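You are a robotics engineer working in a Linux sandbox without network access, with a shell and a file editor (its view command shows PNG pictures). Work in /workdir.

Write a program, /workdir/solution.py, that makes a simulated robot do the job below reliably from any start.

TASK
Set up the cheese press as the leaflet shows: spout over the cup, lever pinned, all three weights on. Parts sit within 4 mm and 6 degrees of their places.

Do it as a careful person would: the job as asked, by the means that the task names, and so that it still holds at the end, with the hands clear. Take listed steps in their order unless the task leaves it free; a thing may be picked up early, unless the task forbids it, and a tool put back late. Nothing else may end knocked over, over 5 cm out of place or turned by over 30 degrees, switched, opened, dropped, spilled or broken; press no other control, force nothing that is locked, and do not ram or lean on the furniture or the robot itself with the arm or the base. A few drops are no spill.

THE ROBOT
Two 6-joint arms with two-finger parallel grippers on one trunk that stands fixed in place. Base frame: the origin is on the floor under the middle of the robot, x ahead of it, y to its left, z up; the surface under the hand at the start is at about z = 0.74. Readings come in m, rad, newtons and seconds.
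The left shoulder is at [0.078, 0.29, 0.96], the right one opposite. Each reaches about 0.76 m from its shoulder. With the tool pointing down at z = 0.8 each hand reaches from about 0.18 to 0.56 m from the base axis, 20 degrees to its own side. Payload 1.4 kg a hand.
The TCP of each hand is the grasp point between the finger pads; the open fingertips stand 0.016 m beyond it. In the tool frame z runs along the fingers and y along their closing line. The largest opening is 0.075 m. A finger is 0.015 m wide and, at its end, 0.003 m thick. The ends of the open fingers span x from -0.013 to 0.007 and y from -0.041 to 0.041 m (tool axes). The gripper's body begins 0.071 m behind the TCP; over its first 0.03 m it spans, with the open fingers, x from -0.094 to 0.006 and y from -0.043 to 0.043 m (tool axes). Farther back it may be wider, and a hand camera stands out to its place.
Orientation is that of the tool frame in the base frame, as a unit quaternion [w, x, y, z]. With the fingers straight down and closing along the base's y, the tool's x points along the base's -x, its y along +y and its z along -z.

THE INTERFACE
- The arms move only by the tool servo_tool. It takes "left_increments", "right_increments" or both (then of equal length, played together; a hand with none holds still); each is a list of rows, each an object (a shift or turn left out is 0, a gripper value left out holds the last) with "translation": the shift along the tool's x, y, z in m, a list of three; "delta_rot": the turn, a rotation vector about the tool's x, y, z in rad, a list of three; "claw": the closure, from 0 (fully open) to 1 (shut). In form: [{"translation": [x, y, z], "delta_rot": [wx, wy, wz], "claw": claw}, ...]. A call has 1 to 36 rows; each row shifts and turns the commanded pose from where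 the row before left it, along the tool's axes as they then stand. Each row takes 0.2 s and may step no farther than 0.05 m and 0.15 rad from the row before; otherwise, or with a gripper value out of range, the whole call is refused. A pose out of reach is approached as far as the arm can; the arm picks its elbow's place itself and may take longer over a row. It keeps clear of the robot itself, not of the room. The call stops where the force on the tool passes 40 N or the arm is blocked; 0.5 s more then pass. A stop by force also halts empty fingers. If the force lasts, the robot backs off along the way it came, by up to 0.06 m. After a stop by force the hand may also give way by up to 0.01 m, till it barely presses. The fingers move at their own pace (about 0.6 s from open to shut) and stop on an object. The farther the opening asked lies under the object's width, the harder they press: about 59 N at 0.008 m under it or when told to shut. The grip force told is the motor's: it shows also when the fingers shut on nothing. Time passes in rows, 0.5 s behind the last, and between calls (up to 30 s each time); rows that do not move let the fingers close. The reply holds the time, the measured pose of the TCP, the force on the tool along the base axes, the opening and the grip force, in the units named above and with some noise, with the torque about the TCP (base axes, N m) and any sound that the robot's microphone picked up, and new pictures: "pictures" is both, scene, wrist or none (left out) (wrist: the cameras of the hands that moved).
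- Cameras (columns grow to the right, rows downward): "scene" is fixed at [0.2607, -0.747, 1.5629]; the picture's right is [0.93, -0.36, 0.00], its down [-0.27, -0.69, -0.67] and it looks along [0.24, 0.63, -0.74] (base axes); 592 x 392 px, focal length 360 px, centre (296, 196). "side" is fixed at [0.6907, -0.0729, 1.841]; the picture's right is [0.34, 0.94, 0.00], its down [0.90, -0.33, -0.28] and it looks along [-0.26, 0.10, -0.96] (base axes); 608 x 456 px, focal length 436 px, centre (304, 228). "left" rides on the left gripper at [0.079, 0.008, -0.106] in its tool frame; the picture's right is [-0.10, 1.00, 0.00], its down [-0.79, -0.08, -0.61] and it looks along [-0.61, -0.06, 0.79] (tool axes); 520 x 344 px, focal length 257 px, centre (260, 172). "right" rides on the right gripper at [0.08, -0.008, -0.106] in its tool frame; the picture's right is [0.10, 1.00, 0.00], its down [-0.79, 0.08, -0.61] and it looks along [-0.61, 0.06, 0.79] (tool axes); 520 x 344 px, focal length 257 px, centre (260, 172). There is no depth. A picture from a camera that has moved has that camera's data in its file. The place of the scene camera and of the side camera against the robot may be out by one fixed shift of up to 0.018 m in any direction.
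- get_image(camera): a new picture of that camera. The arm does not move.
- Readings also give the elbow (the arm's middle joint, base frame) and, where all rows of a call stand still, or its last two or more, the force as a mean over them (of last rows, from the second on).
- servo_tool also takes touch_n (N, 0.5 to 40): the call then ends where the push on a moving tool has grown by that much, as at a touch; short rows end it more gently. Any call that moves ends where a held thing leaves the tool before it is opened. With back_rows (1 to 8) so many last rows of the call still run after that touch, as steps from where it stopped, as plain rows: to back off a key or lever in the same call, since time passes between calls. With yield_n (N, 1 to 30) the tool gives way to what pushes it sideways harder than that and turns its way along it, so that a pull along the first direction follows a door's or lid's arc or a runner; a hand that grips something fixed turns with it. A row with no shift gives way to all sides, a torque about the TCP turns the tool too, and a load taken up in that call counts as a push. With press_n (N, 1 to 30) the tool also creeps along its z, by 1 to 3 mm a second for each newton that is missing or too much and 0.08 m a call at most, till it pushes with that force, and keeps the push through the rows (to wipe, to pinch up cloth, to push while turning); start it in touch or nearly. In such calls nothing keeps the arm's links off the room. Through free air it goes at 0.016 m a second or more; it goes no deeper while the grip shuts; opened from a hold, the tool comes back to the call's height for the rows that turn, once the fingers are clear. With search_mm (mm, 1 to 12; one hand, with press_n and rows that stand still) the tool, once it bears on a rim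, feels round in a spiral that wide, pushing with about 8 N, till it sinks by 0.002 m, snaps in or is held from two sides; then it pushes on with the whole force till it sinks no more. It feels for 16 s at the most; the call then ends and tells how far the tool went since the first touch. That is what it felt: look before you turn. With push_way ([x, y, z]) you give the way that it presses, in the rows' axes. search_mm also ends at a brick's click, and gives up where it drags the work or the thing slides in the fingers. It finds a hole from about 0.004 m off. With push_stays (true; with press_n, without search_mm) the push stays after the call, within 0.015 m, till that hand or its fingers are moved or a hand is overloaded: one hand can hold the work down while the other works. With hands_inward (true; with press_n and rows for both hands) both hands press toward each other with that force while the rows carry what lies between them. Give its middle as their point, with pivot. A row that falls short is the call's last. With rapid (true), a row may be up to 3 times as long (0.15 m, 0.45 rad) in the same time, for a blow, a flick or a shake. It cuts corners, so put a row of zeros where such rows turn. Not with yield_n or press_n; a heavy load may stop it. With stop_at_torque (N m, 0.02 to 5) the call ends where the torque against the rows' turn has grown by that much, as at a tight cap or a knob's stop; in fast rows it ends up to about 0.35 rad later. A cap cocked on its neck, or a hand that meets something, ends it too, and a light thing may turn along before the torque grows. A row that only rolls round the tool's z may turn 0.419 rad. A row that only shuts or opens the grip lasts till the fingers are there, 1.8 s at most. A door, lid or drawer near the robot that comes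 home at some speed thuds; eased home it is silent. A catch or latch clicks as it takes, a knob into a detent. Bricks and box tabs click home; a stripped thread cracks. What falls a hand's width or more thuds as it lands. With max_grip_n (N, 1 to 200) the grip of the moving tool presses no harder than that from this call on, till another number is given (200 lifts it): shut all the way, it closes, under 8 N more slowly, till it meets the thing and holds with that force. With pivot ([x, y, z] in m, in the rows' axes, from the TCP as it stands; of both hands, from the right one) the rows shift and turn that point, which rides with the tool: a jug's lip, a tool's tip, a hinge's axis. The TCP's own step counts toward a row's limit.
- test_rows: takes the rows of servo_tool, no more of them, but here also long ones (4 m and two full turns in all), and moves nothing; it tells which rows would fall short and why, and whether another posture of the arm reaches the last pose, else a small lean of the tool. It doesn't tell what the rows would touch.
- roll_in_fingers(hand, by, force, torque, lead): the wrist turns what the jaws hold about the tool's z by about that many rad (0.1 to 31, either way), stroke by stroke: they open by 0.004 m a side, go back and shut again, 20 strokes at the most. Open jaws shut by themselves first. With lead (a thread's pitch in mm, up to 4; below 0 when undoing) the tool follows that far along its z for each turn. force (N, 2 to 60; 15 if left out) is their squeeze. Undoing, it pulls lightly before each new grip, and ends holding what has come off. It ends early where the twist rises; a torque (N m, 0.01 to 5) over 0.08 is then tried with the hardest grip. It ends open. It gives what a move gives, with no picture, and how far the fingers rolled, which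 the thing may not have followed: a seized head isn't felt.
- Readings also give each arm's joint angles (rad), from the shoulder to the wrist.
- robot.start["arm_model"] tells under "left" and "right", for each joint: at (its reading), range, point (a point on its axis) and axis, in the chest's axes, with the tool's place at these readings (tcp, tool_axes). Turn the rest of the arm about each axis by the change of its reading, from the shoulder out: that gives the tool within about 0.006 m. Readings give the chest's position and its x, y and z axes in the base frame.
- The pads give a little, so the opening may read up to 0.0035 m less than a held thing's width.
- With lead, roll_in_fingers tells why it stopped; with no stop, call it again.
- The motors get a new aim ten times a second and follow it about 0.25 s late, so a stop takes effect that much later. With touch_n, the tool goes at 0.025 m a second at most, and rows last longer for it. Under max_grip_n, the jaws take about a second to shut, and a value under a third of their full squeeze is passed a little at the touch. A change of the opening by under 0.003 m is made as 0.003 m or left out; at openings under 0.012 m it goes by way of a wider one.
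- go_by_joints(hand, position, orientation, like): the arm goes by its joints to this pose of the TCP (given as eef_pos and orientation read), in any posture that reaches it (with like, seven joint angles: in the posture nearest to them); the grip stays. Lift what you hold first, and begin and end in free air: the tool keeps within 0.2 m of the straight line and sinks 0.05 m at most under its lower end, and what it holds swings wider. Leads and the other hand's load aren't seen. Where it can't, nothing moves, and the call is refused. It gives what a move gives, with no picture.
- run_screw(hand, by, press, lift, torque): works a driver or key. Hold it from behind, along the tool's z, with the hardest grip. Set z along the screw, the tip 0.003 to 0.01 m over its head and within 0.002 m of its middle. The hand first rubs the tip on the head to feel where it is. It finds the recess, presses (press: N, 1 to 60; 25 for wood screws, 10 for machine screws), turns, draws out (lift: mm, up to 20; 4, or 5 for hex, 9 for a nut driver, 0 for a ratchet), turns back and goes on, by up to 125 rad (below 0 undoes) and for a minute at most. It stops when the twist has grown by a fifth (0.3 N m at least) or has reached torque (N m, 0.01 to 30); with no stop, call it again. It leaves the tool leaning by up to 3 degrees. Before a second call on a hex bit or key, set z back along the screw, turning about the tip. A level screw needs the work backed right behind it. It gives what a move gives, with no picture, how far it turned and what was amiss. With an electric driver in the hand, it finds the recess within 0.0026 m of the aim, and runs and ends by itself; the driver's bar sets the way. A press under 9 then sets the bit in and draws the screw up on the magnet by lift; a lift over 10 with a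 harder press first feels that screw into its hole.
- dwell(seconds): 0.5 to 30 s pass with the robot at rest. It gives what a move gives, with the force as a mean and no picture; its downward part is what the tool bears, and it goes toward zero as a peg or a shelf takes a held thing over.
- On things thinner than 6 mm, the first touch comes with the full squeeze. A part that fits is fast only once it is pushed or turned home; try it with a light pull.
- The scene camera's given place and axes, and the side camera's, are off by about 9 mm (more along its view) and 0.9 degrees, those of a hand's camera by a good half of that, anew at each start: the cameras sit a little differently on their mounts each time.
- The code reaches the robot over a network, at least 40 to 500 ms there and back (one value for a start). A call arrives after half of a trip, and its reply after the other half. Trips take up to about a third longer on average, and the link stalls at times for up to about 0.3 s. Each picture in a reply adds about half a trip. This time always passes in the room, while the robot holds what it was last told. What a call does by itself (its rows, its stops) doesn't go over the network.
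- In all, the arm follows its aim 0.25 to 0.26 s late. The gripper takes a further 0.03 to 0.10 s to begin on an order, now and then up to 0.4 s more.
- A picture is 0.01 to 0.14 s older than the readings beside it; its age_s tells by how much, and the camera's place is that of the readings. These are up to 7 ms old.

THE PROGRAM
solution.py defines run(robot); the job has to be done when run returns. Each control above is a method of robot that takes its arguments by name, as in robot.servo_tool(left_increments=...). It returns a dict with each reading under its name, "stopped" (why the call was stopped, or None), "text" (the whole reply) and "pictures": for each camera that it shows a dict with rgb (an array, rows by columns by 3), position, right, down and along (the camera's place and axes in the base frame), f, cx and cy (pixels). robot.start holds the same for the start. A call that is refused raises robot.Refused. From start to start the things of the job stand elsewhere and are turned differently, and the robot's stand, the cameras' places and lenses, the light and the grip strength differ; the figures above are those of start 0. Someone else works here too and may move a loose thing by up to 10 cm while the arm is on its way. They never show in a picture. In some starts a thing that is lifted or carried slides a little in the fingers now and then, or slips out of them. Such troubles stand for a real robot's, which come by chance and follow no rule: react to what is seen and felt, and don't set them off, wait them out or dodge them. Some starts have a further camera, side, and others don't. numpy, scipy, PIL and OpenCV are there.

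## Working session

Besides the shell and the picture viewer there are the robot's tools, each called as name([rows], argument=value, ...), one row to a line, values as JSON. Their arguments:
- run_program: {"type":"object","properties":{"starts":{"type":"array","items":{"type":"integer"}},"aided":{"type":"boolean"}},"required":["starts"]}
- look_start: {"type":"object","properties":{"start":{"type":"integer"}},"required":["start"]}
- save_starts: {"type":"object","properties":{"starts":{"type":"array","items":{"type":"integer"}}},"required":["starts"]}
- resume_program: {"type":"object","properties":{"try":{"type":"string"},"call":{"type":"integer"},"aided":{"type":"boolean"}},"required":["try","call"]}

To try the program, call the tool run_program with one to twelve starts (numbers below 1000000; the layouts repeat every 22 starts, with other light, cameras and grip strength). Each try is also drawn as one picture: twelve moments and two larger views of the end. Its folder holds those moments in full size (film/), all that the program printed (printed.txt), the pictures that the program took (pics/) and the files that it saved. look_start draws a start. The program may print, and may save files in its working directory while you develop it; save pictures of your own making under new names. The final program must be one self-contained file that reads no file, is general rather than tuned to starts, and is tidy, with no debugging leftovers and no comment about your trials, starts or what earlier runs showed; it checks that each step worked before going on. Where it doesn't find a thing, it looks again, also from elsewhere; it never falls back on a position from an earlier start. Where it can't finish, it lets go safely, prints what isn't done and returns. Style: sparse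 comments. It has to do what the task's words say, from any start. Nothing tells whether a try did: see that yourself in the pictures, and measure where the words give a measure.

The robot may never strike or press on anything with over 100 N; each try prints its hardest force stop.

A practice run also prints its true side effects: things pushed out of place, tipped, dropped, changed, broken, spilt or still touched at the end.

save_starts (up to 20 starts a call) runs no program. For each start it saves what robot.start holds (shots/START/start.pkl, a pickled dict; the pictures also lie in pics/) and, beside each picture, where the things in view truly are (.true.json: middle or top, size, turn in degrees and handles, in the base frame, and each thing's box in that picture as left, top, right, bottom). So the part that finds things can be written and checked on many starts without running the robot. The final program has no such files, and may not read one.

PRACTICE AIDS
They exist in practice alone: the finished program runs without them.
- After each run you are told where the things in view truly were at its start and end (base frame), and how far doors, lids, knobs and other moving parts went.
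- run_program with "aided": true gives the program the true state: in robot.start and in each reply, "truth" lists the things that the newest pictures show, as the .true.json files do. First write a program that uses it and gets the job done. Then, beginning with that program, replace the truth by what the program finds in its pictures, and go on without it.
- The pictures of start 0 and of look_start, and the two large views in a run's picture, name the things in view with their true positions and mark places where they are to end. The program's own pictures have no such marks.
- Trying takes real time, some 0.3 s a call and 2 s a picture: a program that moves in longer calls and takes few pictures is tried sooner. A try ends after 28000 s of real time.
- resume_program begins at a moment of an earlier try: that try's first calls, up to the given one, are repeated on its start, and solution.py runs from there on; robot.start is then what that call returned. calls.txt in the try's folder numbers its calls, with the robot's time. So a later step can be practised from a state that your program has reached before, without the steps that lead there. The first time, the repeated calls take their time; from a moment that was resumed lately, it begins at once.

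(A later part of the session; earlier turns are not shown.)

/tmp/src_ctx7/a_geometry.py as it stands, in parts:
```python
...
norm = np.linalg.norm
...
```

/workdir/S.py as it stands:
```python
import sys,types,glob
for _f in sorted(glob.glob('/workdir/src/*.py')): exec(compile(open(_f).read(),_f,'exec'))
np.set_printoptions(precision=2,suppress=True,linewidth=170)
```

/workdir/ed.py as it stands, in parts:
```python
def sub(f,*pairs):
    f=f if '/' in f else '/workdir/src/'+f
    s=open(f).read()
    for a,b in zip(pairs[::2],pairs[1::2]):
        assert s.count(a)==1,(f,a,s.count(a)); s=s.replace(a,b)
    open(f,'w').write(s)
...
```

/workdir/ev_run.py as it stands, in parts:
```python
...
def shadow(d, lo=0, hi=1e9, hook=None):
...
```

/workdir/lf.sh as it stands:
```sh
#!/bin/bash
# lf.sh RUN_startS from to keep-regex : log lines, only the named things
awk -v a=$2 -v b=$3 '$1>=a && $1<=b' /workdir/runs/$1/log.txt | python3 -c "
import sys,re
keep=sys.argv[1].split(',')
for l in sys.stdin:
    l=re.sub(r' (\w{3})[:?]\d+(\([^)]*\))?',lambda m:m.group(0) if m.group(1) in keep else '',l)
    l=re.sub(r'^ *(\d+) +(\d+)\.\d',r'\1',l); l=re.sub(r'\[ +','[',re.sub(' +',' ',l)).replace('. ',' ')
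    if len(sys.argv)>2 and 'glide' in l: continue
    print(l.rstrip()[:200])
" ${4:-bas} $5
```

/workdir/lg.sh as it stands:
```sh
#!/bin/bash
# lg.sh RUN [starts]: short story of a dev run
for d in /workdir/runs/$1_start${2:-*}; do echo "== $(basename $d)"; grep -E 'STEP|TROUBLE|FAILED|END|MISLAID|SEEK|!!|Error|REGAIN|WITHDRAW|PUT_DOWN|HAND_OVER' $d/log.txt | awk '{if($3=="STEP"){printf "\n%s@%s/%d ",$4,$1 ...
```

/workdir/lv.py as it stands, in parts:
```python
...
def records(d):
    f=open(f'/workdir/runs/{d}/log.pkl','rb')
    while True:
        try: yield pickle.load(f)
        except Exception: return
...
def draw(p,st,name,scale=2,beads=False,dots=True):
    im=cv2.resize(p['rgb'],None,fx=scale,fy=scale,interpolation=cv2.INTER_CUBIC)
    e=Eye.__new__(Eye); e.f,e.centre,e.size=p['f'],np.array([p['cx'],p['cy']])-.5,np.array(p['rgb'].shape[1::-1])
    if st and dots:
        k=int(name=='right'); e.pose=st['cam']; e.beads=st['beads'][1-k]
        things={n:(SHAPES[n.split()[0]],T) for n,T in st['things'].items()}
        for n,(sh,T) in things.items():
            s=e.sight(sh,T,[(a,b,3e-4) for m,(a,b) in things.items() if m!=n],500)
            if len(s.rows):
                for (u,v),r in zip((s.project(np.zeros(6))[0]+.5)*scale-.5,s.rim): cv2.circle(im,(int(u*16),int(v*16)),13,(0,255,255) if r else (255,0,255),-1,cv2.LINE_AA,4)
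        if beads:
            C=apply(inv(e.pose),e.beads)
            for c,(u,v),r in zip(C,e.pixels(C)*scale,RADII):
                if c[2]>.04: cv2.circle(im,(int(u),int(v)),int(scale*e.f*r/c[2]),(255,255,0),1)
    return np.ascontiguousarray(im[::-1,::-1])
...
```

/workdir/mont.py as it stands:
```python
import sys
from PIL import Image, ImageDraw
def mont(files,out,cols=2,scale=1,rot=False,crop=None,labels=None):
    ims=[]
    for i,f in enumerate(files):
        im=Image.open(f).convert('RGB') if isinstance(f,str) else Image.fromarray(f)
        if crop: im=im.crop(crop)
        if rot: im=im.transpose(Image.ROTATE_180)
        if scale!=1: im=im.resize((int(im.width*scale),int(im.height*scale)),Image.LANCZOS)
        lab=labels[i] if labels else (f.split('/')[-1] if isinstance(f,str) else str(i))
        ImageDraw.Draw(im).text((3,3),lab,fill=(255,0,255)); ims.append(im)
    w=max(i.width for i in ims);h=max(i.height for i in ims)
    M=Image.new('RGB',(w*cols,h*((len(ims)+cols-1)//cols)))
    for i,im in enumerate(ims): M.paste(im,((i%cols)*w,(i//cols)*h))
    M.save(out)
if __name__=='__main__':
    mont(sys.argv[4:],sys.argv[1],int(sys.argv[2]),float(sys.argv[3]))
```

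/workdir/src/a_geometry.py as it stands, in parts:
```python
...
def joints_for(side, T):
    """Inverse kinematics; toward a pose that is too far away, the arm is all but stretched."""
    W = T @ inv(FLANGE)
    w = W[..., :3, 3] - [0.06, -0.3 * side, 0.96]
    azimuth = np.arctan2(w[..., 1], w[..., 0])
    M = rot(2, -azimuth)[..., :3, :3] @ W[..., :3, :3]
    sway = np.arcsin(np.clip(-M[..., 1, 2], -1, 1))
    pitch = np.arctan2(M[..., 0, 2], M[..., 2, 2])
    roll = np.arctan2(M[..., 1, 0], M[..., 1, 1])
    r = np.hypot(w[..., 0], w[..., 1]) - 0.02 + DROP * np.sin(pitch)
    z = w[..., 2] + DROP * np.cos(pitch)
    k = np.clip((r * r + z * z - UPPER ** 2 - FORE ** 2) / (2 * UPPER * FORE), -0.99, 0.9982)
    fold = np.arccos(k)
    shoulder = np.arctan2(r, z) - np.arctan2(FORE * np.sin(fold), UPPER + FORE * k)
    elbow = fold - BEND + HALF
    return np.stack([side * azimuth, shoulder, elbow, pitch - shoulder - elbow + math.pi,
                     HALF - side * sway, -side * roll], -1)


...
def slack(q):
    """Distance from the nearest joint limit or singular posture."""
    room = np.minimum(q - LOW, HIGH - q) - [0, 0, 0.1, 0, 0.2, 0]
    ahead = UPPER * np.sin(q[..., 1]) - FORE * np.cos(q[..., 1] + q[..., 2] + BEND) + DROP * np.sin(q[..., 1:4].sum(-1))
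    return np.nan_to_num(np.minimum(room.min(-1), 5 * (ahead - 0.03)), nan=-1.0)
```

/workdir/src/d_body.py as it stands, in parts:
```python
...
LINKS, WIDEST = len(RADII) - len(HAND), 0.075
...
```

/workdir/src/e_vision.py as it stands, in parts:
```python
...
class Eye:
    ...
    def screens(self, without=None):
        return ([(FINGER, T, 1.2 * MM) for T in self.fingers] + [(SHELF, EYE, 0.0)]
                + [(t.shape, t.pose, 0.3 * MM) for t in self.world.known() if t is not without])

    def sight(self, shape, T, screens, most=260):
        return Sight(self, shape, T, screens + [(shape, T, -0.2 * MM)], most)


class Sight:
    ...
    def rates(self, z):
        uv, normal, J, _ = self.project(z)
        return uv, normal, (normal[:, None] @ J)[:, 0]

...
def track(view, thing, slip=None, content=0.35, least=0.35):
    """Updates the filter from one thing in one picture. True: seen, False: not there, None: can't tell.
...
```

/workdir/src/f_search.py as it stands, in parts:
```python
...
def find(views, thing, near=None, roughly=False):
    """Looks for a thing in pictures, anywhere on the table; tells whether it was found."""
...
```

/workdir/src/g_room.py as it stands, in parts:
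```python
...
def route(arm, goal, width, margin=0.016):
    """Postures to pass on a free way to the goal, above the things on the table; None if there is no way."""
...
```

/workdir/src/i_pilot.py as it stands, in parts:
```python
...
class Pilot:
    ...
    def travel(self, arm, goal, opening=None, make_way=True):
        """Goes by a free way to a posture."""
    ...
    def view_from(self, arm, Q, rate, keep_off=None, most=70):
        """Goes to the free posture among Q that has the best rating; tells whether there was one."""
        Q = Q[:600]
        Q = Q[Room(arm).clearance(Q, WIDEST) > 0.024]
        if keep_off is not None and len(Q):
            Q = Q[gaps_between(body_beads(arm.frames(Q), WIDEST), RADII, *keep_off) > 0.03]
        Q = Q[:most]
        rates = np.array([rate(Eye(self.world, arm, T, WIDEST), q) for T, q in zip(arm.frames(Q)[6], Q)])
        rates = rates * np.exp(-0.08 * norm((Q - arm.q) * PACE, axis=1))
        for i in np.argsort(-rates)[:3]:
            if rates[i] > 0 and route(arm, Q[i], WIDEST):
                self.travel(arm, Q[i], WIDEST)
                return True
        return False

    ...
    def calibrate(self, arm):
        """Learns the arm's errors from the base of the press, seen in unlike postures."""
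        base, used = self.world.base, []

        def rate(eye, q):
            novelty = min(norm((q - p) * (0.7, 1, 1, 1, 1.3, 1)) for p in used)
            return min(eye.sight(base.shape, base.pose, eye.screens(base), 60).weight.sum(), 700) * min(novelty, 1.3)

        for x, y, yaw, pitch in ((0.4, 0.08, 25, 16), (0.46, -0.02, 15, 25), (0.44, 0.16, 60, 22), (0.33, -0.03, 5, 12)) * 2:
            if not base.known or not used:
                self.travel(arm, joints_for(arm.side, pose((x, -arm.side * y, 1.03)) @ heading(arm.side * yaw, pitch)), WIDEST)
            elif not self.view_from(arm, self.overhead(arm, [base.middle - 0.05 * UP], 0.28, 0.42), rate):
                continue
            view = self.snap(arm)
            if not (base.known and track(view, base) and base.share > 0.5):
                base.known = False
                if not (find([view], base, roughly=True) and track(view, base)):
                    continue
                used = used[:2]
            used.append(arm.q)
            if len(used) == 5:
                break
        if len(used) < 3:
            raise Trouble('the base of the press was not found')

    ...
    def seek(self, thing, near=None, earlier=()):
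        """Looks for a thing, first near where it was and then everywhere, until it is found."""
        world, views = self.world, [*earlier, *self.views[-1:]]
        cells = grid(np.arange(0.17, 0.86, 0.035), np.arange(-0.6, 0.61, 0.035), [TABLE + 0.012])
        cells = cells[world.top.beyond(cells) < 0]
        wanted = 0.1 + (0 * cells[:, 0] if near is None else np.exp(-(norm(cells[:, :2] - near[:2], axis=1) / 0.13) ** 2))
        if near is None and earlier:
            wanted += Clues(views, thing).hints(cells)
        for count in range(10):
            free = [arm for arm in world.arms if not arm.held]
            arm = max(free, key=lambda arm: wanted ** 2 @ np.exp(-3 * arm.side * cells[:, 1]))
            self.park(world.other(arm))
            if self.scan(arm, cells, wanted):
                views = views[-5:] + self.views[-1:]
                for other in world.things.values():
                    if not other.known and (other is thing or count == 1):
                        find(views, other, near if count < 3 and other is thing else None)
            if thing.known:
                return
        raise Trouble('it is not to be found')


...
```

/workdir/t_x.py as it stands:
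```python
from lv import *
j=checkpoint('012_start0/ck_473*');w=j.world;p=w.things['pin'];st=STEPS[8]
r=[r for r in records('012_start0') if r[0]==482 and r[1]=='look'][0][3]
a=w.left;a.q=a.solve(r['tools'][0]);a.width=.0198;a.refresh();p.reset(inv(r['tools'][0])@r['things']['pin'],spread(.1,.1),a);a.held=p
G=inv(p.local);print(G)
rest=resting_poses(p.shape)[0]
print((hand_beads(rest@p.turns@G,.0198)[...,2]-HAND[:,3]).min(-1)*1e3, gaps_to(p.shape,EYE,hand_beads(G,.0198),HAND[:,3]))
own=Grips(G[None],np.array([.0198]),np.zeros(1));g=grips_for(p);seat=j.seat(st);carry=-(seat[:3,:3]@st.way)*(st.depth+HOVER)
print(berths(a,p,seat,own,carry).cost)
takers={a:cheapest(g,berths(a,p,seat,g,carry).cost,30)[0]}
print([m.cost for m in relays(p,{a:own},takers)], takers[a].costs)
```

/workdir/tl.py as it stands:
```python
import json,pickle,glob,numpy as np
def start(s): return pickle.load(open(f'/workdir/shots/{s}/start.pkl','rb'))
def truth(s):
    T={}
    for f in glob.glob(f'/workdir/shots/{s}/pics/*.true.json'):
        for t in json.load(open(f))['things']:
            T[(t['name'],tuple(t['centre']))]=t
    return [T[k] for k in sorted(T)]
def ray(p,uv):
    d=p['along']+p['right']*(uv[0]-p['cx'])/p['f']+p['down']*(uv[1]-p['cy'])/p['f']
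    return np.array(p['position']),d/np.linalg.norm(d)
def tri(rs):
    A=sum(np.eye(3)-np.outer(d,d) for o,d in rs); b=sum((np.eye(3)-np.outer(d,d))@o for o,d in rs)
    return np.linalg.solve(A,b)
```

```bash
cd /workdir && W=700 ./lg.sh 016 | cut -c1-700
```

```text
== 016_start111

cup@43/95 
pan@66/147 |73 !! servo_tool {'stopped': 'stopped in row 6 (left hand): the held thi|73 TROUBLE pan: stopped in row 6 (left hand): the held thing left the to|73 SEEK pan
mold@113/234 
follower@137/270 
post@164/311 |208 WITHDRAW post gap 3.9
bar@235/423 |244 HAND_OVER bar left
plunger@283/508 |313 TROUBLE plunger: it is not in its place|345 TROUBLE plunger: it is not in its place|375 TROUBLE plunger: it is not in its place
lever@402/686 |411 HAND_OVER lever right
pin@453/774 |464 TROUBLE pin: row 19 steps farther than a row can; nothing moved|513 WITHDRAW pin gap 29.8|556 WITHDRAW pin gap 28.6|596 WITHDRAW pin gap 18.5|602 TROUBLE pin: out of reach|651 WITHDRAW pin gap 29.1|689 WITHDRAW pin gap 16.9|695 TROUBLE pin: out of reach|712 TROUBLE pin: out of reach|727 TROUBLE pin: out of reach|743 TROUBLE pin: out of reach|759 TROUBLE pin: out of reach
spindle@811/1378 |821 END cpu 94 mem 312

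== 016_start112
|8 END cpu 3 mem 222

== 016_start114

cup@43/103 |45 MISLAID cup|45 TROUBLE cup: it has moved|45 SEEK cup|48 TROUBLE cup: it is not to be found|48 SEEK cup|48 TROUBLE cup: it is not to be found|48 SEEK cup|48 TROUBLE cup: it is not to be found|48 SEEK cup|48 TROUBLE cup: it is not to be found|48 SEEK cup|48 TROUBLE cup: it is not to be found|48 SEEK cup|48 TROUBLE cup: it is not to be found|48 SEEK cup|48 TROUBLE cup: it is not to be found|48 SEEK cup|48 TROUBLE cup: it is not to be found|48 SEEK cup|48 TROUBLE cup: it is not to be found|48 FAILED cup|49 END cpu 33 mem 304

== 016_start116
|43 SEEK post
cup@65/205 
pan@91/247 
mold@122/298 
follower@157/349 
post@183/387 |183 SEEK post|210 TROUBLE post: it is not to be found|210 SEEK post|234 TROUBLE post: it is not to be found|234 SEEK post|261 PUT_DOWN post right
bar@305/679 |315 HAND_OVER bar right
plunger@359/776 
lever@390/833 |400 HAND_OVER lever right
pin@438/917 |452 PUT_DOWN pin right
spindle@517/1057 
weight@552/1118 
weight@584/1170 
weight@614/1216 
inspect@641/1261 |648 END cpu 174 mem 326

== 016_start118

cup@43/92 
pan@74/156 |77 MISLAID pan|77 TROUBLE pan: it has moved|77 SEEK pan
mold@107/213 
follower@132/248 
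post@159/285 
bar@198/348 
plunger@235/408 |265 TROUBLE plunger: it is not in its place
lever@294/504 
pin@326/553 
spindle@380/621 
weight@410/669 |416 !! servo_tool {'left hand out of reach, approached as far as the arm |416 TROUBLE weight 1: out of reach|423 !! servo_tool {'right hand out of reach, approached as far as the arm|423 TROUBLE weight 1: out of reach|429 !! servo_tool {'left hand out of reach, approached as far as the arm |429 TROUBLE weight 1: out of reach|436 !! servo_tool {'right hand out of reach, approached as far as the arm|436 TROUBLE weight 1: out of reach|441 !! servo_tool {'right hand out of reach, approached as far as the arm|441 TROUBLE weight 1: out of reach|444 !! servo_tool {'right hand out of reach, approached as far as the arm|444 TROUBLE weight 1: out of reach|450 !! servo_tool {'left hand 

== 016_start119

cup@43/113 
pan@70/181 |75 MISLAID pan|76 TROUBLE pan: it has moved|76 SEEK pan
mold@108/258 
follower@139/312 
post@167/360 
bar@199/429 
plunger@235/500 
lever@270/568 |282 PUT_DOWN lever right
pin@326/682 |329 TROUBLE pin: it is not to be seen|329 SEEK pin|341 PUT_DOWN pin left|364 TROUBLE pin: it has moved|365 !! servo_tool {'stopped': 'stopped in row 5 (right hand): the force o|365 TROUBLE pin: stopped in row 5 (right hand): the force on the tool pas|421 WITHDRAW pin gap 17.9|428 TROUBLE pin: out of reach|470 WITHDRAW pin gap 18.8|487 TROUBLE pin: out of reach|488 !! servo_tool {'stopped': 'stopped in row 5 (right hand): the force o|488 TROUBLE pin: stopped in row 5 (right hand): the force on the tool pas|491 TROUBLE pin: the lever cannot be held|493 TROUBLE pin: the lever cannot be held|495 TROUBLE pin: the lever cannot be held|497 TROUBLE pin: the lever cannot be held|497 FAIL
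pin(aside)@497/1014 |497 PUT_DOWN pin left|508 END cpu 72 mem 327

== 016_start125

spindle(aside)@43/93 |52 PUT_DOWN spindle right|61 MISLAID spindle
cup@61/140 
pan@87/178 |96 PUT_DOWN pan left
mold@131/247 |141 !! servo_tool {'stopped': 'stopped in row 7 (left hand): the held thi|141 TROUBLE mold: stopped in row 7 (left hand): the held thing left the t|141 SEEK mold|145 TROUBLE mold: it has moved|155 !! servo_tool {'stopped': 'stopped in row 14 (left hand): the held th|155 TROUBLE mold: stopped in row 14 (left hand): the held thing left the |155 SEEK mold|161 TROUBLE mold: no way to grip it|161 TROUBLE mold: no way to grip it|161 TROUBLE mold: no way to grip it|161 TROUBLE mold: no way to grip it|161 TROUBLE mold: no way to grip it|161 TROUBLE mold: no way to grip it|161 TROUBLE mold: no way to grip it|161 FAILED mold|162 END cpu 41 mem 294

== 016_start126

cup@43/102 
pan@69/166 
mold@95/209 
follower@125/252 
post@157/303 |157 TROUBLE post: no way to grip it|157 TROUBLE post: no way to grip it|157 TROUBLE post: no way to grip it|157 TROUBLE post: no way to grip it|157 TROUBLE post: no way to grip it|157 TROUBLE post: no way to grip it|157 TROUBLE post: no way to grip it|157 TROUBLE post: no way to grip it|157 TROUBLE post: no way to grip it|157 TROUBLE post: no way to grip it|157 FAILED post|158 END cpu 43 mem 308

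== 016_start128

cup@43/106 |45 MISLAID cup|45 TROUBLE cup: it has moved|45 SEEK cup|56 MISLAID pan|71 TROUBLE cup: it is not in its place|104 WITHDRAW cup gap 6.1
pan@157/377 |157 SEEK pan
mold@190/438 
follower@221/484 
post@245/521 |254 PUT_DOWN post left
bar@307/646 |318 HAND_OVER bar right
plunger@355/737 |364 PUT_DOWN plunger right
lever@405/835 |415 HAND_OVER lever right
pin@459/928 |468 PUT_DOWN pin left
spindle@543/1078 
weight@575/1139 
weight@611/1197 
weight@642/1244 |642 TROUBLE weight 3: no way to grip it|642 TROUBLE weight 3: no way to grip it|642 TROUBLE weight 3: no way to grip it|642 TROUBLE weight 3: no way to grip it|642 TROUBLE weight 3: no way to grip it|642 TROUBLE weight 3: no way to grip it|642 TROUBLE weight 3: no way to grip it|642 TROUBLE weight 3: no way to grip it|642 TROUBLE weight 3: no way to grip it|642 TROUBLE weight 3: no way to grip it|642 FAILED weight 3|643 END cpu 93 mem 309

== 016_start130

cup@43/92 
pan@69/142 
mold@100/187 
follower@127/224 
post@158/267 
bar@194/327 |205 HAND_OVER bar left
plunger@243/412 
lever@275/467 |287 HAND_OVER lever right
pin@328/549 |382 WITHDRAW pin gap 42.9|386 TROUBLE pin: out of reach
spindle@452/732 
weight@485/787 
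weight@517/835 |554 TROUBLE weight 2: it is not in its place
weight@585/945 
inspect@613/986 |620 END cpu 72 mem 331
```

```bash
cd /workdir && cat t_plan.py | head -40; cat t_pin.py; ./lf.sh 016_start119 355 372 pin,lev
```

```text
from dv import *
import tl,sys,os
ALL=os.environ.get('ALL')
def world_of(s):
    w=World(tl.start(s));tp=true_poses(tl.truth(s))
    for k,(T,tilt) in tp.items():
        if tilt and k=='post': c=apply(T,SHAPES[k].middle); T=pose(c)@rot(2,math.pi)@rot(1,92*DEG)@pose(-SHAPES[k].middle)
        elif tilt:
            rests=resting_poses(SHAPES[k]);r=rests[np.argmin(np.abs(rests[:,2,2]))];c=apply(T,SHAPES[k].middle)
            T=pose((c[0],c[1],TABLE))@rot(2,np.arctan2(T[1,2],T[0,2])-np.arctan2(r[1,2],r[0,2]))@r;T[:2,3]-=apply(T,SHAPES[k].middle)[:2]-c[:2]
        if k in w.things: w.things[k].reset(T,spread(.5,.1));w.things[k].known=True
    b=w.base.pose;l=w.things['leaflet'];l.reset(pose((b[0,3]+.245,b[1,3],TABLE))@rot(2,-HALF),spread(1,1));l.known=True
    class Tp:
        def beyond(s,P): return np.maximum(np.abs(P[...,1])-.62,.2-P[...,0])
    w.top=Tp()
    for a in w.arms: a.q=a.home;a.refresh()
    return w
def desc(arm,T):
    q=arm.solve(T);return '%s%.0f'%(arm.name[0].upper(),np.arccos(-T[2,2])/DEG)
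if __name__=='__main__':
  for s in map(int,sys.argv[1:]):
    w=world_of(s);j=Job.__new__(Job);j.world=w;out=[f'L{s} base {w.base.pose[:2,3]}']
    for st in STEPS:
        t=w.things[st.name];t0=time.time();txt='';bad=False
        if not t.known: out.append(st.name+' unknown');t.known=True;t.reset(j.seat(st),spread(.1,.1));continue
        for k in range(6):
            seat=j.seat(st);carry=-(seat[:3,:3]@st.way)*(st.depth+HOVER)
            try: m=plan(t,seat,carry,.045*UP,[w.left] if t.kind=="pin" else w.arms)
            except Trouble as e: txt+=' FAIL';bad=True;break
            a=m.arm
            def put(a,T,wd): a.q=a.solve(T);a.width=wd;a.refresh();a.q=a.solve(T);a.refresh()
            if not t.holder:
                txt+=' %s(%.1f)'%(desc(a,t.pose@m.first.grip),m.cost);put(a,t.pose@m.first.grip,m.first.width);t.reset(inv(m.first.held),spread(.1,.1),a);a.held=t;txt+='~'*int(turn_of(inv(m.first.held)@m.first.grip)/.2)
            elif m.kind=='relay':
                txt+=' RELAY';t.reset(m.at@m.berth.grip@t.local,spread(.1,.1));a.held=None
            elif m.kind=='handover':
                txt+=' HAND';b=w.other(a);put(b,m.at@m.second.grip,m.second.width);t.reset(inv(m.second.grip),spread(.1,.1),b);a.held=None;b.held=t
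            else:
                txt+='>%s(%.1f)'%(desc(a,seat@m.berth.grip),m.cost);break
        for a in w.arms: a.held=None;a.q=a.home;a.width=.075;a.refresh()
from lv import *
vs=views_at('010_start0',[478,480,485,487,538,545])
def shape(R,y0,y1,r,tip,b,ph=30):
    return Shape(Block([(R*math.cos(a),y,R*math.sin(a)) for a in (np.arange(6)*60+ph)*DEG for y in (y0,y1)],BRASS),rod(r,(y1,tip),BRASS,ALONG_Y,(0,b)))
def score(p,keep=False):
    sh=shape(*p);o=[]
    for v,w,_ in vs:
        t=w.things['pin'];t.shape=sh
        T,s=max((fit([v],t,t.pose,spread(c,c),600) for c in (1.5,4)),key=lambda f:f[1]);o.append(s)
        if keep:t.local=T
    return np.array(o)
p=[10.4,-33,-8.7,3.8,33,1.5]; print(score(p+[0])); print(score(p,True)); print(score(p,True))
for i,vals in ((0,(9.6,10,10.4,10.8,11.2)),(2,(-10,-9,-8,-7)),(3,(3.5,3.75,4,4.25)),(4,(31.5,33,34.5)),(5,(.5,1,1.5,2))):
    r=[score(p[:i]+[x]+p[i+1:]).mean() for x in vals];p[i]=vals[int(np.argmax(r))];print(i,vals,np.round(r,3))
for r in records('010_start0'):
    if r[0]==478 and r[1]=='get_image': print([t for t in r[3]['truth'] if 'pin' in t['name']])
355 glide l off [-1 -1.4 -1 -3 3.2 -0.9] lead [0.3 2.1 -0.2] F [0.5 -1 0.4]
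356 glide l off [-1.6 -0.9 -1.3 -2.5 3.3 -1.7] lead [1.4 2.7 0.6] F [0.1 -0.5 -0.1]
357 glide l off [-0.1 0.3 -0.5 -2 2.7 -0.9] lead [1.5 2.5 1 ] F [-0.7 -0.4 -0.8]
358 grip left 0.0 -> 19.7 mm 57 N
359 glide l off [-1.2 -0.6 -2.6 -5.4 10.1 0.8] lead [2.1 3 2.2] F [-0.1 0 -2.1]
360 look l lev:44(-1.3 -3.5 0.4) pin:84(-3.4 -4.7 0.1)
360 plan pin: fit cost 2.2 left (0.327 0.367 0.800) pitch 45
360 FIT pin left
361 travel left (0.393 0.165 0.933) pitch 45
362 look l lev:55(-0.7 -3.1 0.0) pin:73(-2.1 -4.1 -0.6)
362 TAKE lever right
363 travel right (0.560 -0.051 0.970) pitch 63
364 look r lev:72(10.0 -1.8 3.5)
364 TROUBLE pin: it has moved
364 plan pin: fit cost 2.3 left (0.393 0.164 0.933) pitch 45
365 !! servo_tool {'stopped': 'stopped in row 5 (right hand): the force on the tool passed its limit at 40 N (the readings are from after the stop); the commanded pose is now the measured one', 'right
365 TROUBLE pin: stopped in row 5 (right hand): the force on the tool passed its limit at 40 N (the readings are from after the stop); the commanded pose is now the measured one
365 plan pin: fit cost 2.3 left (0.393 0.164 0.933) pitch 45
366 travel right (0.288 -0.435 1.036) pitch 9
366 FIT pin left
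367 travel left (0.400 0.166 0.932) pitch 45
368 look l lev:66(-0.2 -2.8 0.4) pin:75(-2.3 -3.1 0.1)
368 TAKE lever right
369 travel right (0.476 -0.038 0.933) pitch 88
370 look r lev:82(0.1 -2.8 0.1)
371 glide r off [-2.2 2.2 2.5 0.2 -10.9 1.7] lead [1.1 -0.9 -2.1] F [-1.1 -0.6 2.2]
372 glide r off [0.3 -0.9 -0.1 4.5 -2.3 -3.1] lead [0.9 -0.3 -2 ] F [-1 -0.4 0.8]
```

```bash
cd /workdir && export OMP_NUM_THREADS=1 OPENBLAS_NUM_THREADS=1 && cat > /tmp/fold.py <<'E'
from lv import *
rows=[]
for d in sorted(glob.glob('runs/016_*')):
    for r in records(d[5:]):
        if r[1]=='servo_tool':
            for n in ('left','right'):
                if n+'_increments' in r[2]:
                    q=np.delete(r[3][n+'_joint angles'],2); rows.append((q[2]-.24,norm(r[3][n+'_contact_force']),bool(r[3]['stopped'])))
                    if r[3]['stopped'] and 'force' in r[3]['stopped']: print(d,r[0],n,q.round(2),r[3][n+'_contact_force'],len(r[2][n+'_increments']))
A=np.array(rows)
for lo,hi in zip((0,.1,.15,.2,.25,.3,.4,.5,.7,1),(.1,.15,.2,.25,.3,.4,.5,.7,1,3)):
    m=(A[:,0]>lo)&(A[:,0]<=hi)
    if m.any(): print(lo,hi,m.sum(),np.percentile(A[m,1],[50,90,100]).round(1))
E
PYTHONPATH=. python /tmp/fold.py; grep -h -i "hardest" runs/016*/*.txt | head -12
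```

```text
Traceback (most recent call last):
  File "/tmp/fold.py", line 1, in <module>
    from lv import *
  File "/workdir/lv.py", line 2, in <module>
    from S import *
  File "/workdir/S.py", line 2, in <module>
    for _f in sorted(glob.glob('/workdir/src/*.py')): exec(compile(open(_f).read(),_f,'exec'))
                                                      ~~~~^^^^^^^^^^^^^^^^^^^^^^^^^^^^^^^^^^^^
  File "/workdir/src/a_geometry.py", line 8, in <module>
    import cv2
ModuleNotFoundError: No module named 'cv2'
```

```bash
cd /workdir && echo $PYTHONPATH; export OMP_NUM_THREADS=1 OPENBLAS_NUM_THREADS=1 && cp /tmp/fold.py t_x.py && python t_x.py; grep -h -i "hardest" runs/016*/*.txt | head -12
```

```text
runs/016_start119 365 right [0.18 1.19 0.48 1.24 0.48 1.45] [1.1, 0.5, -2.4] 24
runs/016_start119 488 right [0.2  1.22 0.48 1.24 0.48 1.42] [-15.6, -0.7, -4.6] 24
0.2 0.25 8 [ 5.1 10.3 16.3]
0.25 0.3 28 [2.9 7.5 9.1]
0.3 0.4 58 [ 2.4  8.7 11.4]
0.4 0.5 98 [ 2.9  8.7 11.2]
0.5 0.7 276 [ 2.6  6.4 11.7]
0.7 1 575 [ 2.1  5.  10.4]
1 3 1980 [1.5 3.5 9.8]
```

```bash
cd /workdir && export OMP_NUM_THREADS=1 OPENBLAS_NUM_THREADS=1 && python - <<'E'
from ed import *
sub('a_geometry.py','-0.99, 0.9982)','-0.99, 0.986)','- [0, 0, 0.1, 0, 0.2, 0]','- [0, 0, 0.21, 0, 0.2, 0]')
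sub('i_pilot.py','''            if rates[i] > 0 and route(arm, Q[i], WIDEST):
                self.travel(arm, Q[i], WIDEST)
                return True
''','''            if rates[i] > 0:
                with suppress(Trouble):
                    self.travel(arm, Q[i], WIDEST, False)
                    return True
''',
'''            novelty = min(norm((q - p) * (0.7, 1, 1, 1, 1.3, 1)) for p in used)
            return min(eye.sight(base.shape, base.pose, eye.screens(base), 60).weight.sum(), 700) * min(novelty, 1.3)

        for x, y, yaw, pitch in ((0.4, 0.08, 25, 16), (0.46, -0.02, 15, 25), (0.44, 0.16, 60, 22), (0.33, -0.03, 5, 12)) * 2:
            if not base.known or not used:
''','''            novelty = min([1.3] + [norm((q - p) * (0.7, 1, 1, 1, 1.3, 1)) for p in used])
            return min(eye.sight(base.shape, base.pose, eye.screens(base), 60).weight.sum(), 700) * novelty

        for x, y, yaw, pitch in ((0.4, 0.08, 25, 16), (0.42, 0.02, 30, 28), (0.34, 0.14, 15, 20), (0.44, 0.2, 45, 28)) * 2:
            if not base.known:
''',
'''            if not (base.known and track(view, base) and base.share > 0.5):
''','''            if not (base.known and track(view, base, least=0.6)):
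''',
'''        world, views = self.world, [*earlier, *self.views[-1:]]
''','''        world, views = self.world, list(earlier)
''',
'''                        find(views, other, near if count < 3 and other is thing else None)
''','''                        find(views if views[1:] else self.views[-2:], other, near if count < 3 and other is thing else None)
''')
E
sed -n 1,60p ev_run.py
```

```text
"""ev_run.py TAG RUN_startS..: runs recorded filter events through the present source; errors against the truth -> ev/TAG_RUN.res"""
from lv import *
import S as M, os, time
from PIL import Image
exec(os.environ.get('PATCH',''), M.__dict__); globals().update({k: v for k, v in M.__dict__.items() if not k.startswith('__')})
NAME = {'cheese press base': 'base', 'guide post': 'post', 'cross bar': 'bar', 'plunger': 'plunger', 'press lever': 'lever', 'pivot pin': 'pin', 'weight spindle': 'spindle', 'iron weight': 'weight', 'follower': 'follower', 'whey cup': 'cup', 'curd mold': 'mold', 'drip pan': 'pan'}
def shadow(d, lo=0, hi=1e9, hook=None):
    ck, ev = pickle.load(open(f'/workdir/ev/{d}.pkl', 'rb')); job = checkpoint(f'{d}/ck_{ck}_*'); w = job.world
    pngs = sorted((p for p in glob.glob(f'/workdir/runs/{d}/pics/*.png') if '/000_' not in p), key=lambda p: int(os.path.basename(p).split('_')[0]))
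    pics = [(r[0], {c: {**p, 'rgb': None} for c, p in r[3]['pictures'].items()}, r[3].get('truth')) for r in records(d) if r[1] == 'get_image']
    pics = {n: (p, t, f) for (n, p, t), f in zip(pics, pngs[len(pngs) - len(pics):])}
    F = {**w.things, 'left': w.left, 'right': w.right, None: None}; steps = {s.name: s for s in STEPS}; out = []; now = [0]
    class R:
        def get_image(s, camera):
            p, _, f = pics[now[0]]; return {'pictures': {camera: {**p[camera], 'rgb': np.array(Image.open(f).convert('RGB'))}}}
    job.robot, job.views = R(), []
    for n, e, *a in ev:
        if n > hi: break
        if e == 'read':
            F[a[0]].held = F[a[3]]
            for arm in w.arms: arm.width = a[1][arm.name + '_width']
            F[a[0]].read(a[1], a[2])
        elif e == 'look':
            if n + 1 not in pics: break
            for k, (known, fitted) in a[2][0].items(): F[k].known, F[k].fitted = known, fitted
            for arm, h in zip(w.arms, a[2][1]): arm.held = F[h]
            now[0] = n + 1; wanted = [F[k] for k in a[1]]
            if hook: hook(n + 1, job, 'before')
            seen = job.look(F[a[0]], *wanted); truth = pics[n + 1][1]
            def err(t):
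                c = [np.array(x['centre']) for x in truth if NAME.get(x['name']) == t.kind]
                return min((t.middle - x for x in c), key=norm) * 1e3 if c else np.full(3, np.nan)
            row = {t.name: (err(t), 'held' if t.holder else 'fitted' if t.fitted or t.parent else 'loose', t in wanted, t in seen, t.share, norm(t.middle - w.base.middle) < .3) for t in w.things.values() if t in seen or t in wanted or t is w.base}
            out.append((n + 1, a[0], row))
            if n + 1 >= lo and hi < 1e9: print(n + 1, a[0][0], ' '.join('%s%s%.0f(%.1f %.1f %.1f)' % (k[:3], ':' if v[3] else '?', 100 * (v[4] or 0), *v[0]) for k, v in row.items() if v[2] or k == 'base'))
            if hook: hook(n + 1, job, 'after')
        elif e == 'hold': job.hold(F[a[0]], F[a[1]], Berth(*a[2]))
        elif e == 'attach': F[a[0]].attach(F[a[1]])
        elif e == 'unsettle': F[a[0]].unsettle(*a[1])
        elif e == 'loosen': F[a[0]].loosen(a[1], None if a[2] is None else F[a[0]].pose @ a[2])
        elif e == 'seated':
            t, step = F[a[0]], steps[a[0]]
            level = job.seat(step) @ t.turns[turn_of(inv(t.pose) @ job.seat(step) @ t.turns).argmin()]
            w.assume(t, t.parent, level, spread((step.play / MM,) * 2 + (1,), (0.5, 0.5, 90)))
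        elif e == 'lay_down': lay_down(F[a[0]], a[1])
        elif e == 'found':
            t = F[a[0]]; T = w.base.pose @ a[1]; t.reset(T, about_middle(t.shape, T, spread(2, min(3, 0.12 / t.shape.radius)))); lay_down(t)
        elif e == 'regain': regain(job.views[-1], F[a[0]])
    return out
if __name__ == '__main__':
    for d in sys.argv[2:]: pickle.dump(shadow(d), open(f'/workdir/ev/{sys.argv[1]}_{d}.res', 'wb'))
```

```bash
cd /workdir && ./lf.sh 016_start111 1 16 bas; ./lf.sh 016_start128 43 75 cup,pan noglide
```

```text
1 travel left (0.289 0.440 1.030) pitch 10
2 travel right (0.399 -0.081 1.035) pitch 16
3 find base True [538.8 114.8 844 ] tilt 0 (5.8 -8.2 0.0) 1.29/0.90 0.97/0.65 0.96/0.64
4 travel right (0.512 0.084 1.041) pitch 39
6 travel right (0.473 -0.041 1.008) pitch 52
8 travel right (0.332 0.165 1.004) pitch 44
10 travel right (0.339 0.115 1.030) pitch 51
11 calibrated right dq [0 0.1 0.2 1.4 -0.8 -2.5] t [4.4 -3.1 -1.3] base (-5.1 -1.9 0.2) [1.8s]
12 travel right (0.403 -0.165 0.984) pitch 7
13 look r bas:86(-5.2 -1.4 0.2)
14 travel right (0.230 0.069 0.998) pitch 11
15 look r bas:83(-5.2 -1.2 0.2)
16 travel right (0.288 -0.298 0.987) pitch 0
43 travel left (0.288 0.443 1.030) pitch 11
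43 find leaflet True [789 21.7 869.1] tilt 1 1.42/0.89 1.11/0.59 1.11/0.56
43 find bar True [438.5 -191.2 749 ] tilt 0 (0.5 -3.2 0.0) 1.13/0.62 0.55/0.27 0.52/0.22
43 find mold True [575.5 493.5 769.4] tilt 0 1.33/0.78 0.82/0.47 0.61/0.20
43 find pan True [369.6 502.9 749.6] tilt 0 (-2.4 -0.1 -0.4) 1.27/0.63 1.24/0.63 1.17/0.56
43 find follower True [360.3 43.4 756.6] tilt 0 (1.3 -2.6 -0.4) 1.34/0.72 0.69/0.22 0.68/0.22
43 find lever True [490.7 -185.7 750 ] tilt 0 (0.7 -3.7 -0.0) 1.13/0.73 0.48/0.30 0.44/0.22 [1.6s]
43 find rack True [581.3 -166.7 752.5] tilt 0 1.19/0.72 1.10/0.64 0.88/0.50
43 find post False [0 0 91.] tilt 0 0.84/0.50 0.81/0.47 0.78/0.45 [3.9s]
43 find cup True [355.2 258 756.8] tilt 0 1.22/0.53
43 find weight 1 True [325 -86.5 747.5] tilt 0 (0.0 -1.5 -0.5) 1.31/0.89 1.24/0.85 0.31/0.00
43 find weight 2 True [354.5 -164.9 747.5] tilt 0 (0.5 -1.9 -0.5) 1.25/0.85 0.31/0.00 0.30/0.00
43 find weight 3 True [329.4 -324.9 752.3] tilt 17 (-0.6 -2.9 4.3) 0.94/0.64 0.92/0.63 0.64/0.54 [2.1s]
43 find plunger True [665.9 -108.9 780 ] tilt 0 (1.9 -2.9 -0.0) 1.01/0.61 0.87/0.44 0.86/0.44
43 find pin True [336 152.9 749 ] tilt 0 (-2.0 -0.1 0.0) 1.34/0.64 0.85/0.24 0.83/0.31
43 find spindle True [443 -370 780.] tilt 0 (-0.0 -3.0 0.0) 1.48/0.80
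43 find post True [447 -93.8 774.4] tilt 91 (2.0 -1.8 -1.6) 1.15/0.80 0.69/0.35 0.65/0.34 [4.3s]
43 STEP cup
43 plan cup: fit cost 0.8 left (0.353 0.258 0.769) pitch 15
43 TAKE cup left
44 travel left (0.339 0.258 0.824) pitch 15
45 MISLAID cup
45 look l cup?5(-54.8 -36.0 -0.2) pan:45(-2.0 -1.0 -0.4)
45 TROUBLE cup: it has moved
45 SEEK cup
46 travel left (0.291 0.223 0.988) pitch 14
47 look l pan:66(-1.4 -0.7 -0.5)
47 find cup True [410.3 292.9 756.8] tilt 0 1.29/0.58
47 plan cup: fit cost 0.8 left (0.408 0.293 0.769) pitch 15
47 TAKE cup left
48 travel left (0.394 0.292 0.821) pitch 15
49 look l cup:62(-1.0 -1.7 -0.2) pan:56
51 look l cup:66(-0.9 -1.8 -0.2)
54 grip left 0.0 -> 51.6 mm 14 N
56 MISLAID pan
56 look l cup:72(1.9 -0.9 -1.1)
56 plan cup: fit cost 0.5 left (0.405 0.293 0.809) pitch 15
56 FIT cup left
57 travel left (0.470 0.151 0.800) pitch 14
58 look l cup:66(2.2 -1.2 -2.1)
60 look l cup:71(2.0 -1.3 -1.3)
63 slide True gap 1.1 off [-0.2 -0.4 -0 0.9 -1.3 0.8] F [0.8 -0.1 0.9]
64 shove F [array([1.6, -0.4, 3.5])]
65 press (1.5,) gap -0.3 off [-0.2 -0.4 -0 0.2 -3.6 0.8] F [-1.3 0.8 0 ]
67 look l cup:68(-2.1 -1.3 0.1)
67 enter True gap 1.3 off [-3 -0 0 4.6 33.9 2.1] F [-0.8 0.7 0 ]
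69 grip left 75.0 -> 74.7 mm 0 N
71 look l cup:70(-2.1 -1.4 0.5)
71 misfit cup 3.9 mm 1.9 deg
71 TROUBLE cup: it is not in its place
71 plan cup: fit cost 1.2 right (0.465 0.150 0.773) pitch 43
72 travel left (0.288 0.444 1.032) pitch 12
72 TAKE cup right
73 travel right (0.427 0.151 0.814) pitch 43
74 look r cup:62(-5.4 -1.2 1.5)
```

```bash
cd /workdir && export OMP_NUM_THREADS=1 OPENBLAS_NUM_THREADS=1 && ./lf.sh 016_start128 157 162 pan noglide; python -c "
from ev_run import *
shadow('016_start128',44,80)"; python lv.py 016_start128 56,60,67,71 s=1.4
```

```text
157 look l
157 misfit cup 1.6 mm 0.2 deg
157 DONE cup
157 STEP pan
157 SEEK pan
158 travel right (0.293 -0.439 1.033) pitch 8
159 travel left (0.277 0.512 0.987) pitch 13
160 look l
160 find pan True [371.3 502.1 749.6] tilt 0 1.28/0.64
160 plan pan: fit cost 2.2 left (0.391 0.439 0.760) pitch 45
160 TAKE pan left
161 travel left (0.390 0.441 0.817) pitch 45
162 look l pan:76
45 l bas:74(0.8 -0.5 -1.4) cup?4(-54.8 -36.0 -0.2)
47 l bas:76(1.1 -0.8 -1.5)
49 l bas:77(1.1 -0.8 -1.4) cup:62(-1.0 -1.8 -0.2)
51 l bas:75(1.1 -0.8 -1.4) cup:68(-1.0 -1.9 -0.2)
56 l bas:71(1.1 -0.8 -1.4) cup:73(1.4 -1.0 -0.8)
58 l bas:79(1.0 -0.8 -1.4) cup:66(2.1 -1.4 -2.1)
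60 l bas:77(1.0 -0.8 -1.4) cup:72(2.1 -1.5 -1.7)
67 l bas:79(1.0 -1.0 -1.3) cup:62(0.9 -2.0 -2.1)
71 l bas:78(1.0 -1.0 -1.4) cup:65(-0.6 -1.7 -1.2)
74 r bas:71(1.2 -1.1 -1.4) cup:48(-0.4 -1.7 -1.4)
77 r bas:69(1.1 -1.0 -1.4) cup:55(-0.4 -1.7 -1.3)Traceback (most recent call last):
  File "/workdir/lv.py", line 51, in <module>
    im=draw(p,st,name,scale,'b' in opt,'raw' not in opt)
  File "/workdir/lv.py", line 18, in draw
    s=e.sight(sh,T,[(a,b,3e-4) for m,(a,b) in things.items() if m!=n],500)
  File "/workdir/src/e_vision.py", line 50, in sight
    return Sight(self, shape, T, screens + [(shape, T, -0.2 * MM)], most)
  File "/workdir/src/e_vision.py", line 63, in __init__
    index = index[eye.shows(apply(T, rows[index, 0]), screens)]
                  ~~~~~~~~~^^^^^^^^^^^^^^^^^^^^^^^^^^^^^^^^^^^
  File "/workdir/src/e_vision.py", line 36, in shows
    return index[~self.grazes(P[index], self.beads, RADII + 2 * MM)]
                  ~~~~~~~~~~~^^^^^^^^^^^^^^^^^^^^^^^^^^^^^^^^^^^^^^
  File "/workdir/src/e_vision.py", line 43, in grazes
    return ((off * off).sum(1) - 2 * t * along + t * t * length < radii ** 2).any(1)
            ^^^^^^^^^^^^^^^^^^^^^^^^^^^^^^^^^^^^^^^^^^^^^^^^^^^^^^^^^^^^^^^^
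ValueError: operands could not be broadcast together with shapes (1102,133) (132,) 
```

View /workdir/v/lv.png

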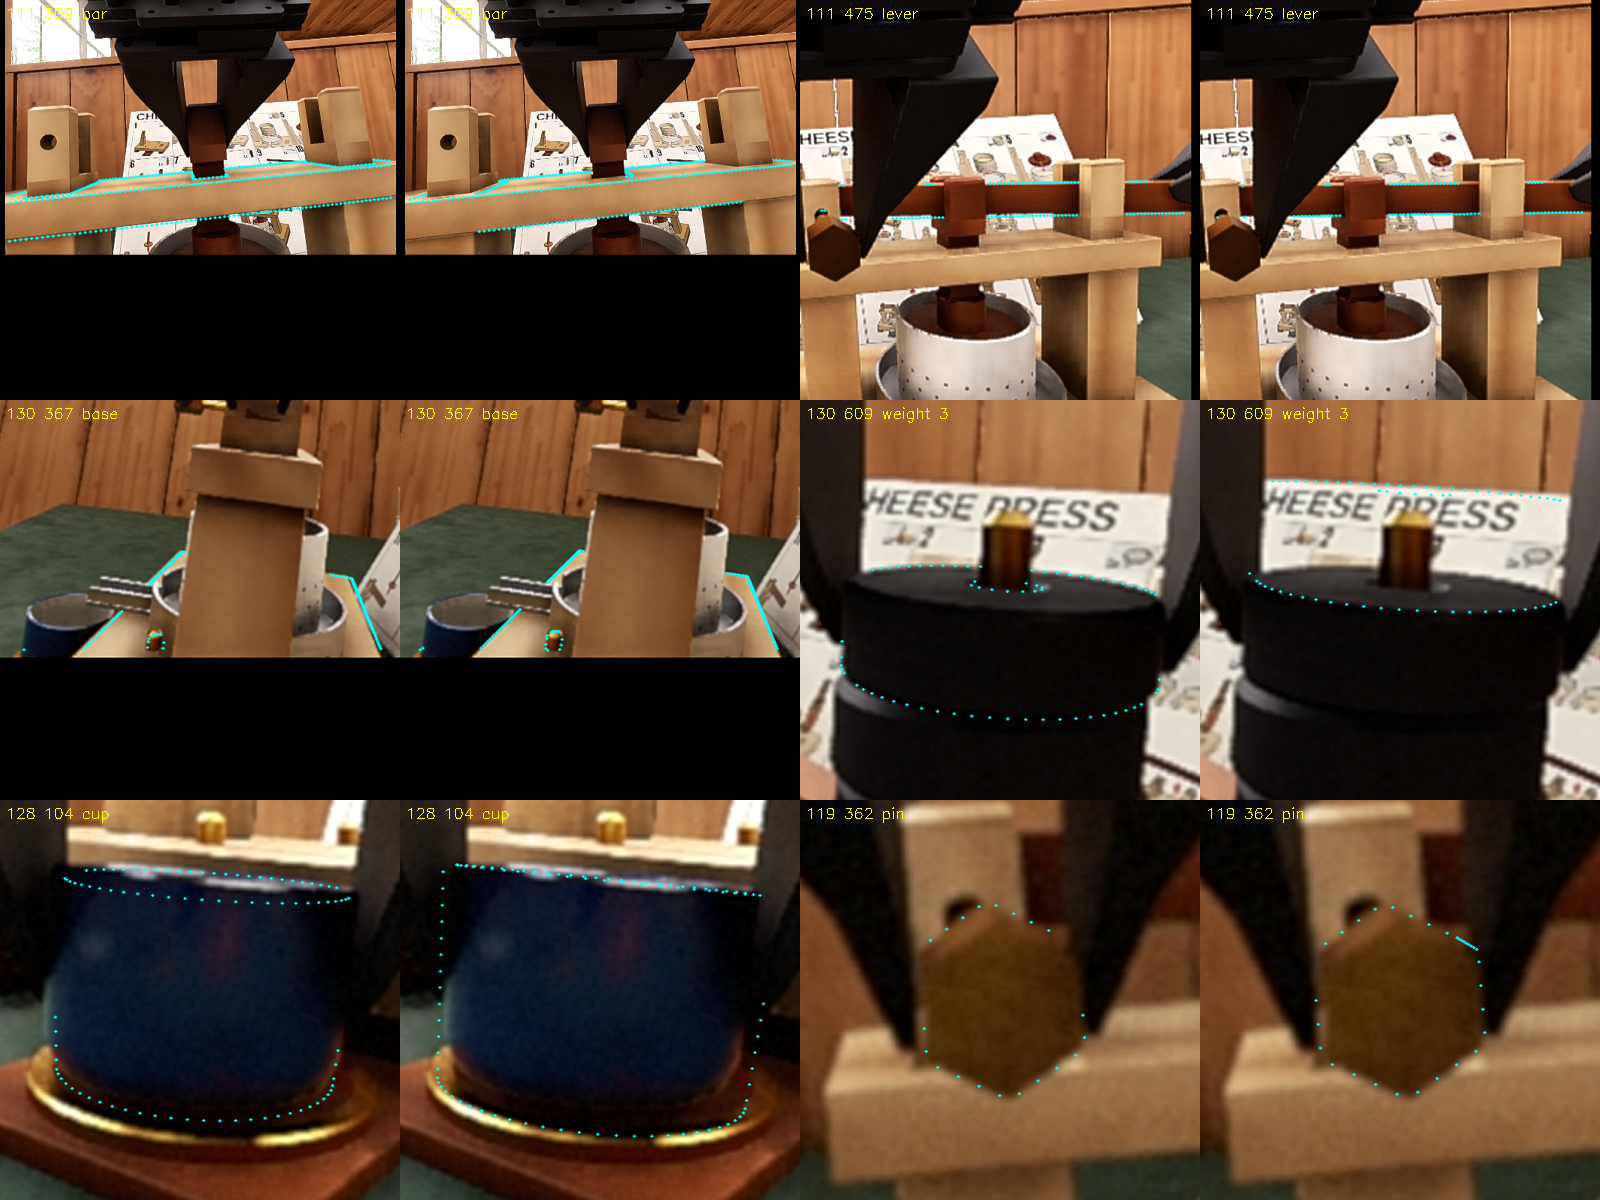

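```bash
cd /workdir && export OMP_NUM_THREADS=1 OPENBLAS_NUM_THREADS=1 && sed -i "s/st\['beads'\]\[1-k\]/st['beads'][1-k][-len(RADII):]/g" lv.py && python lv.py 016_start128 56,60,67,71 s=1.4
```

```text
(no output)
```

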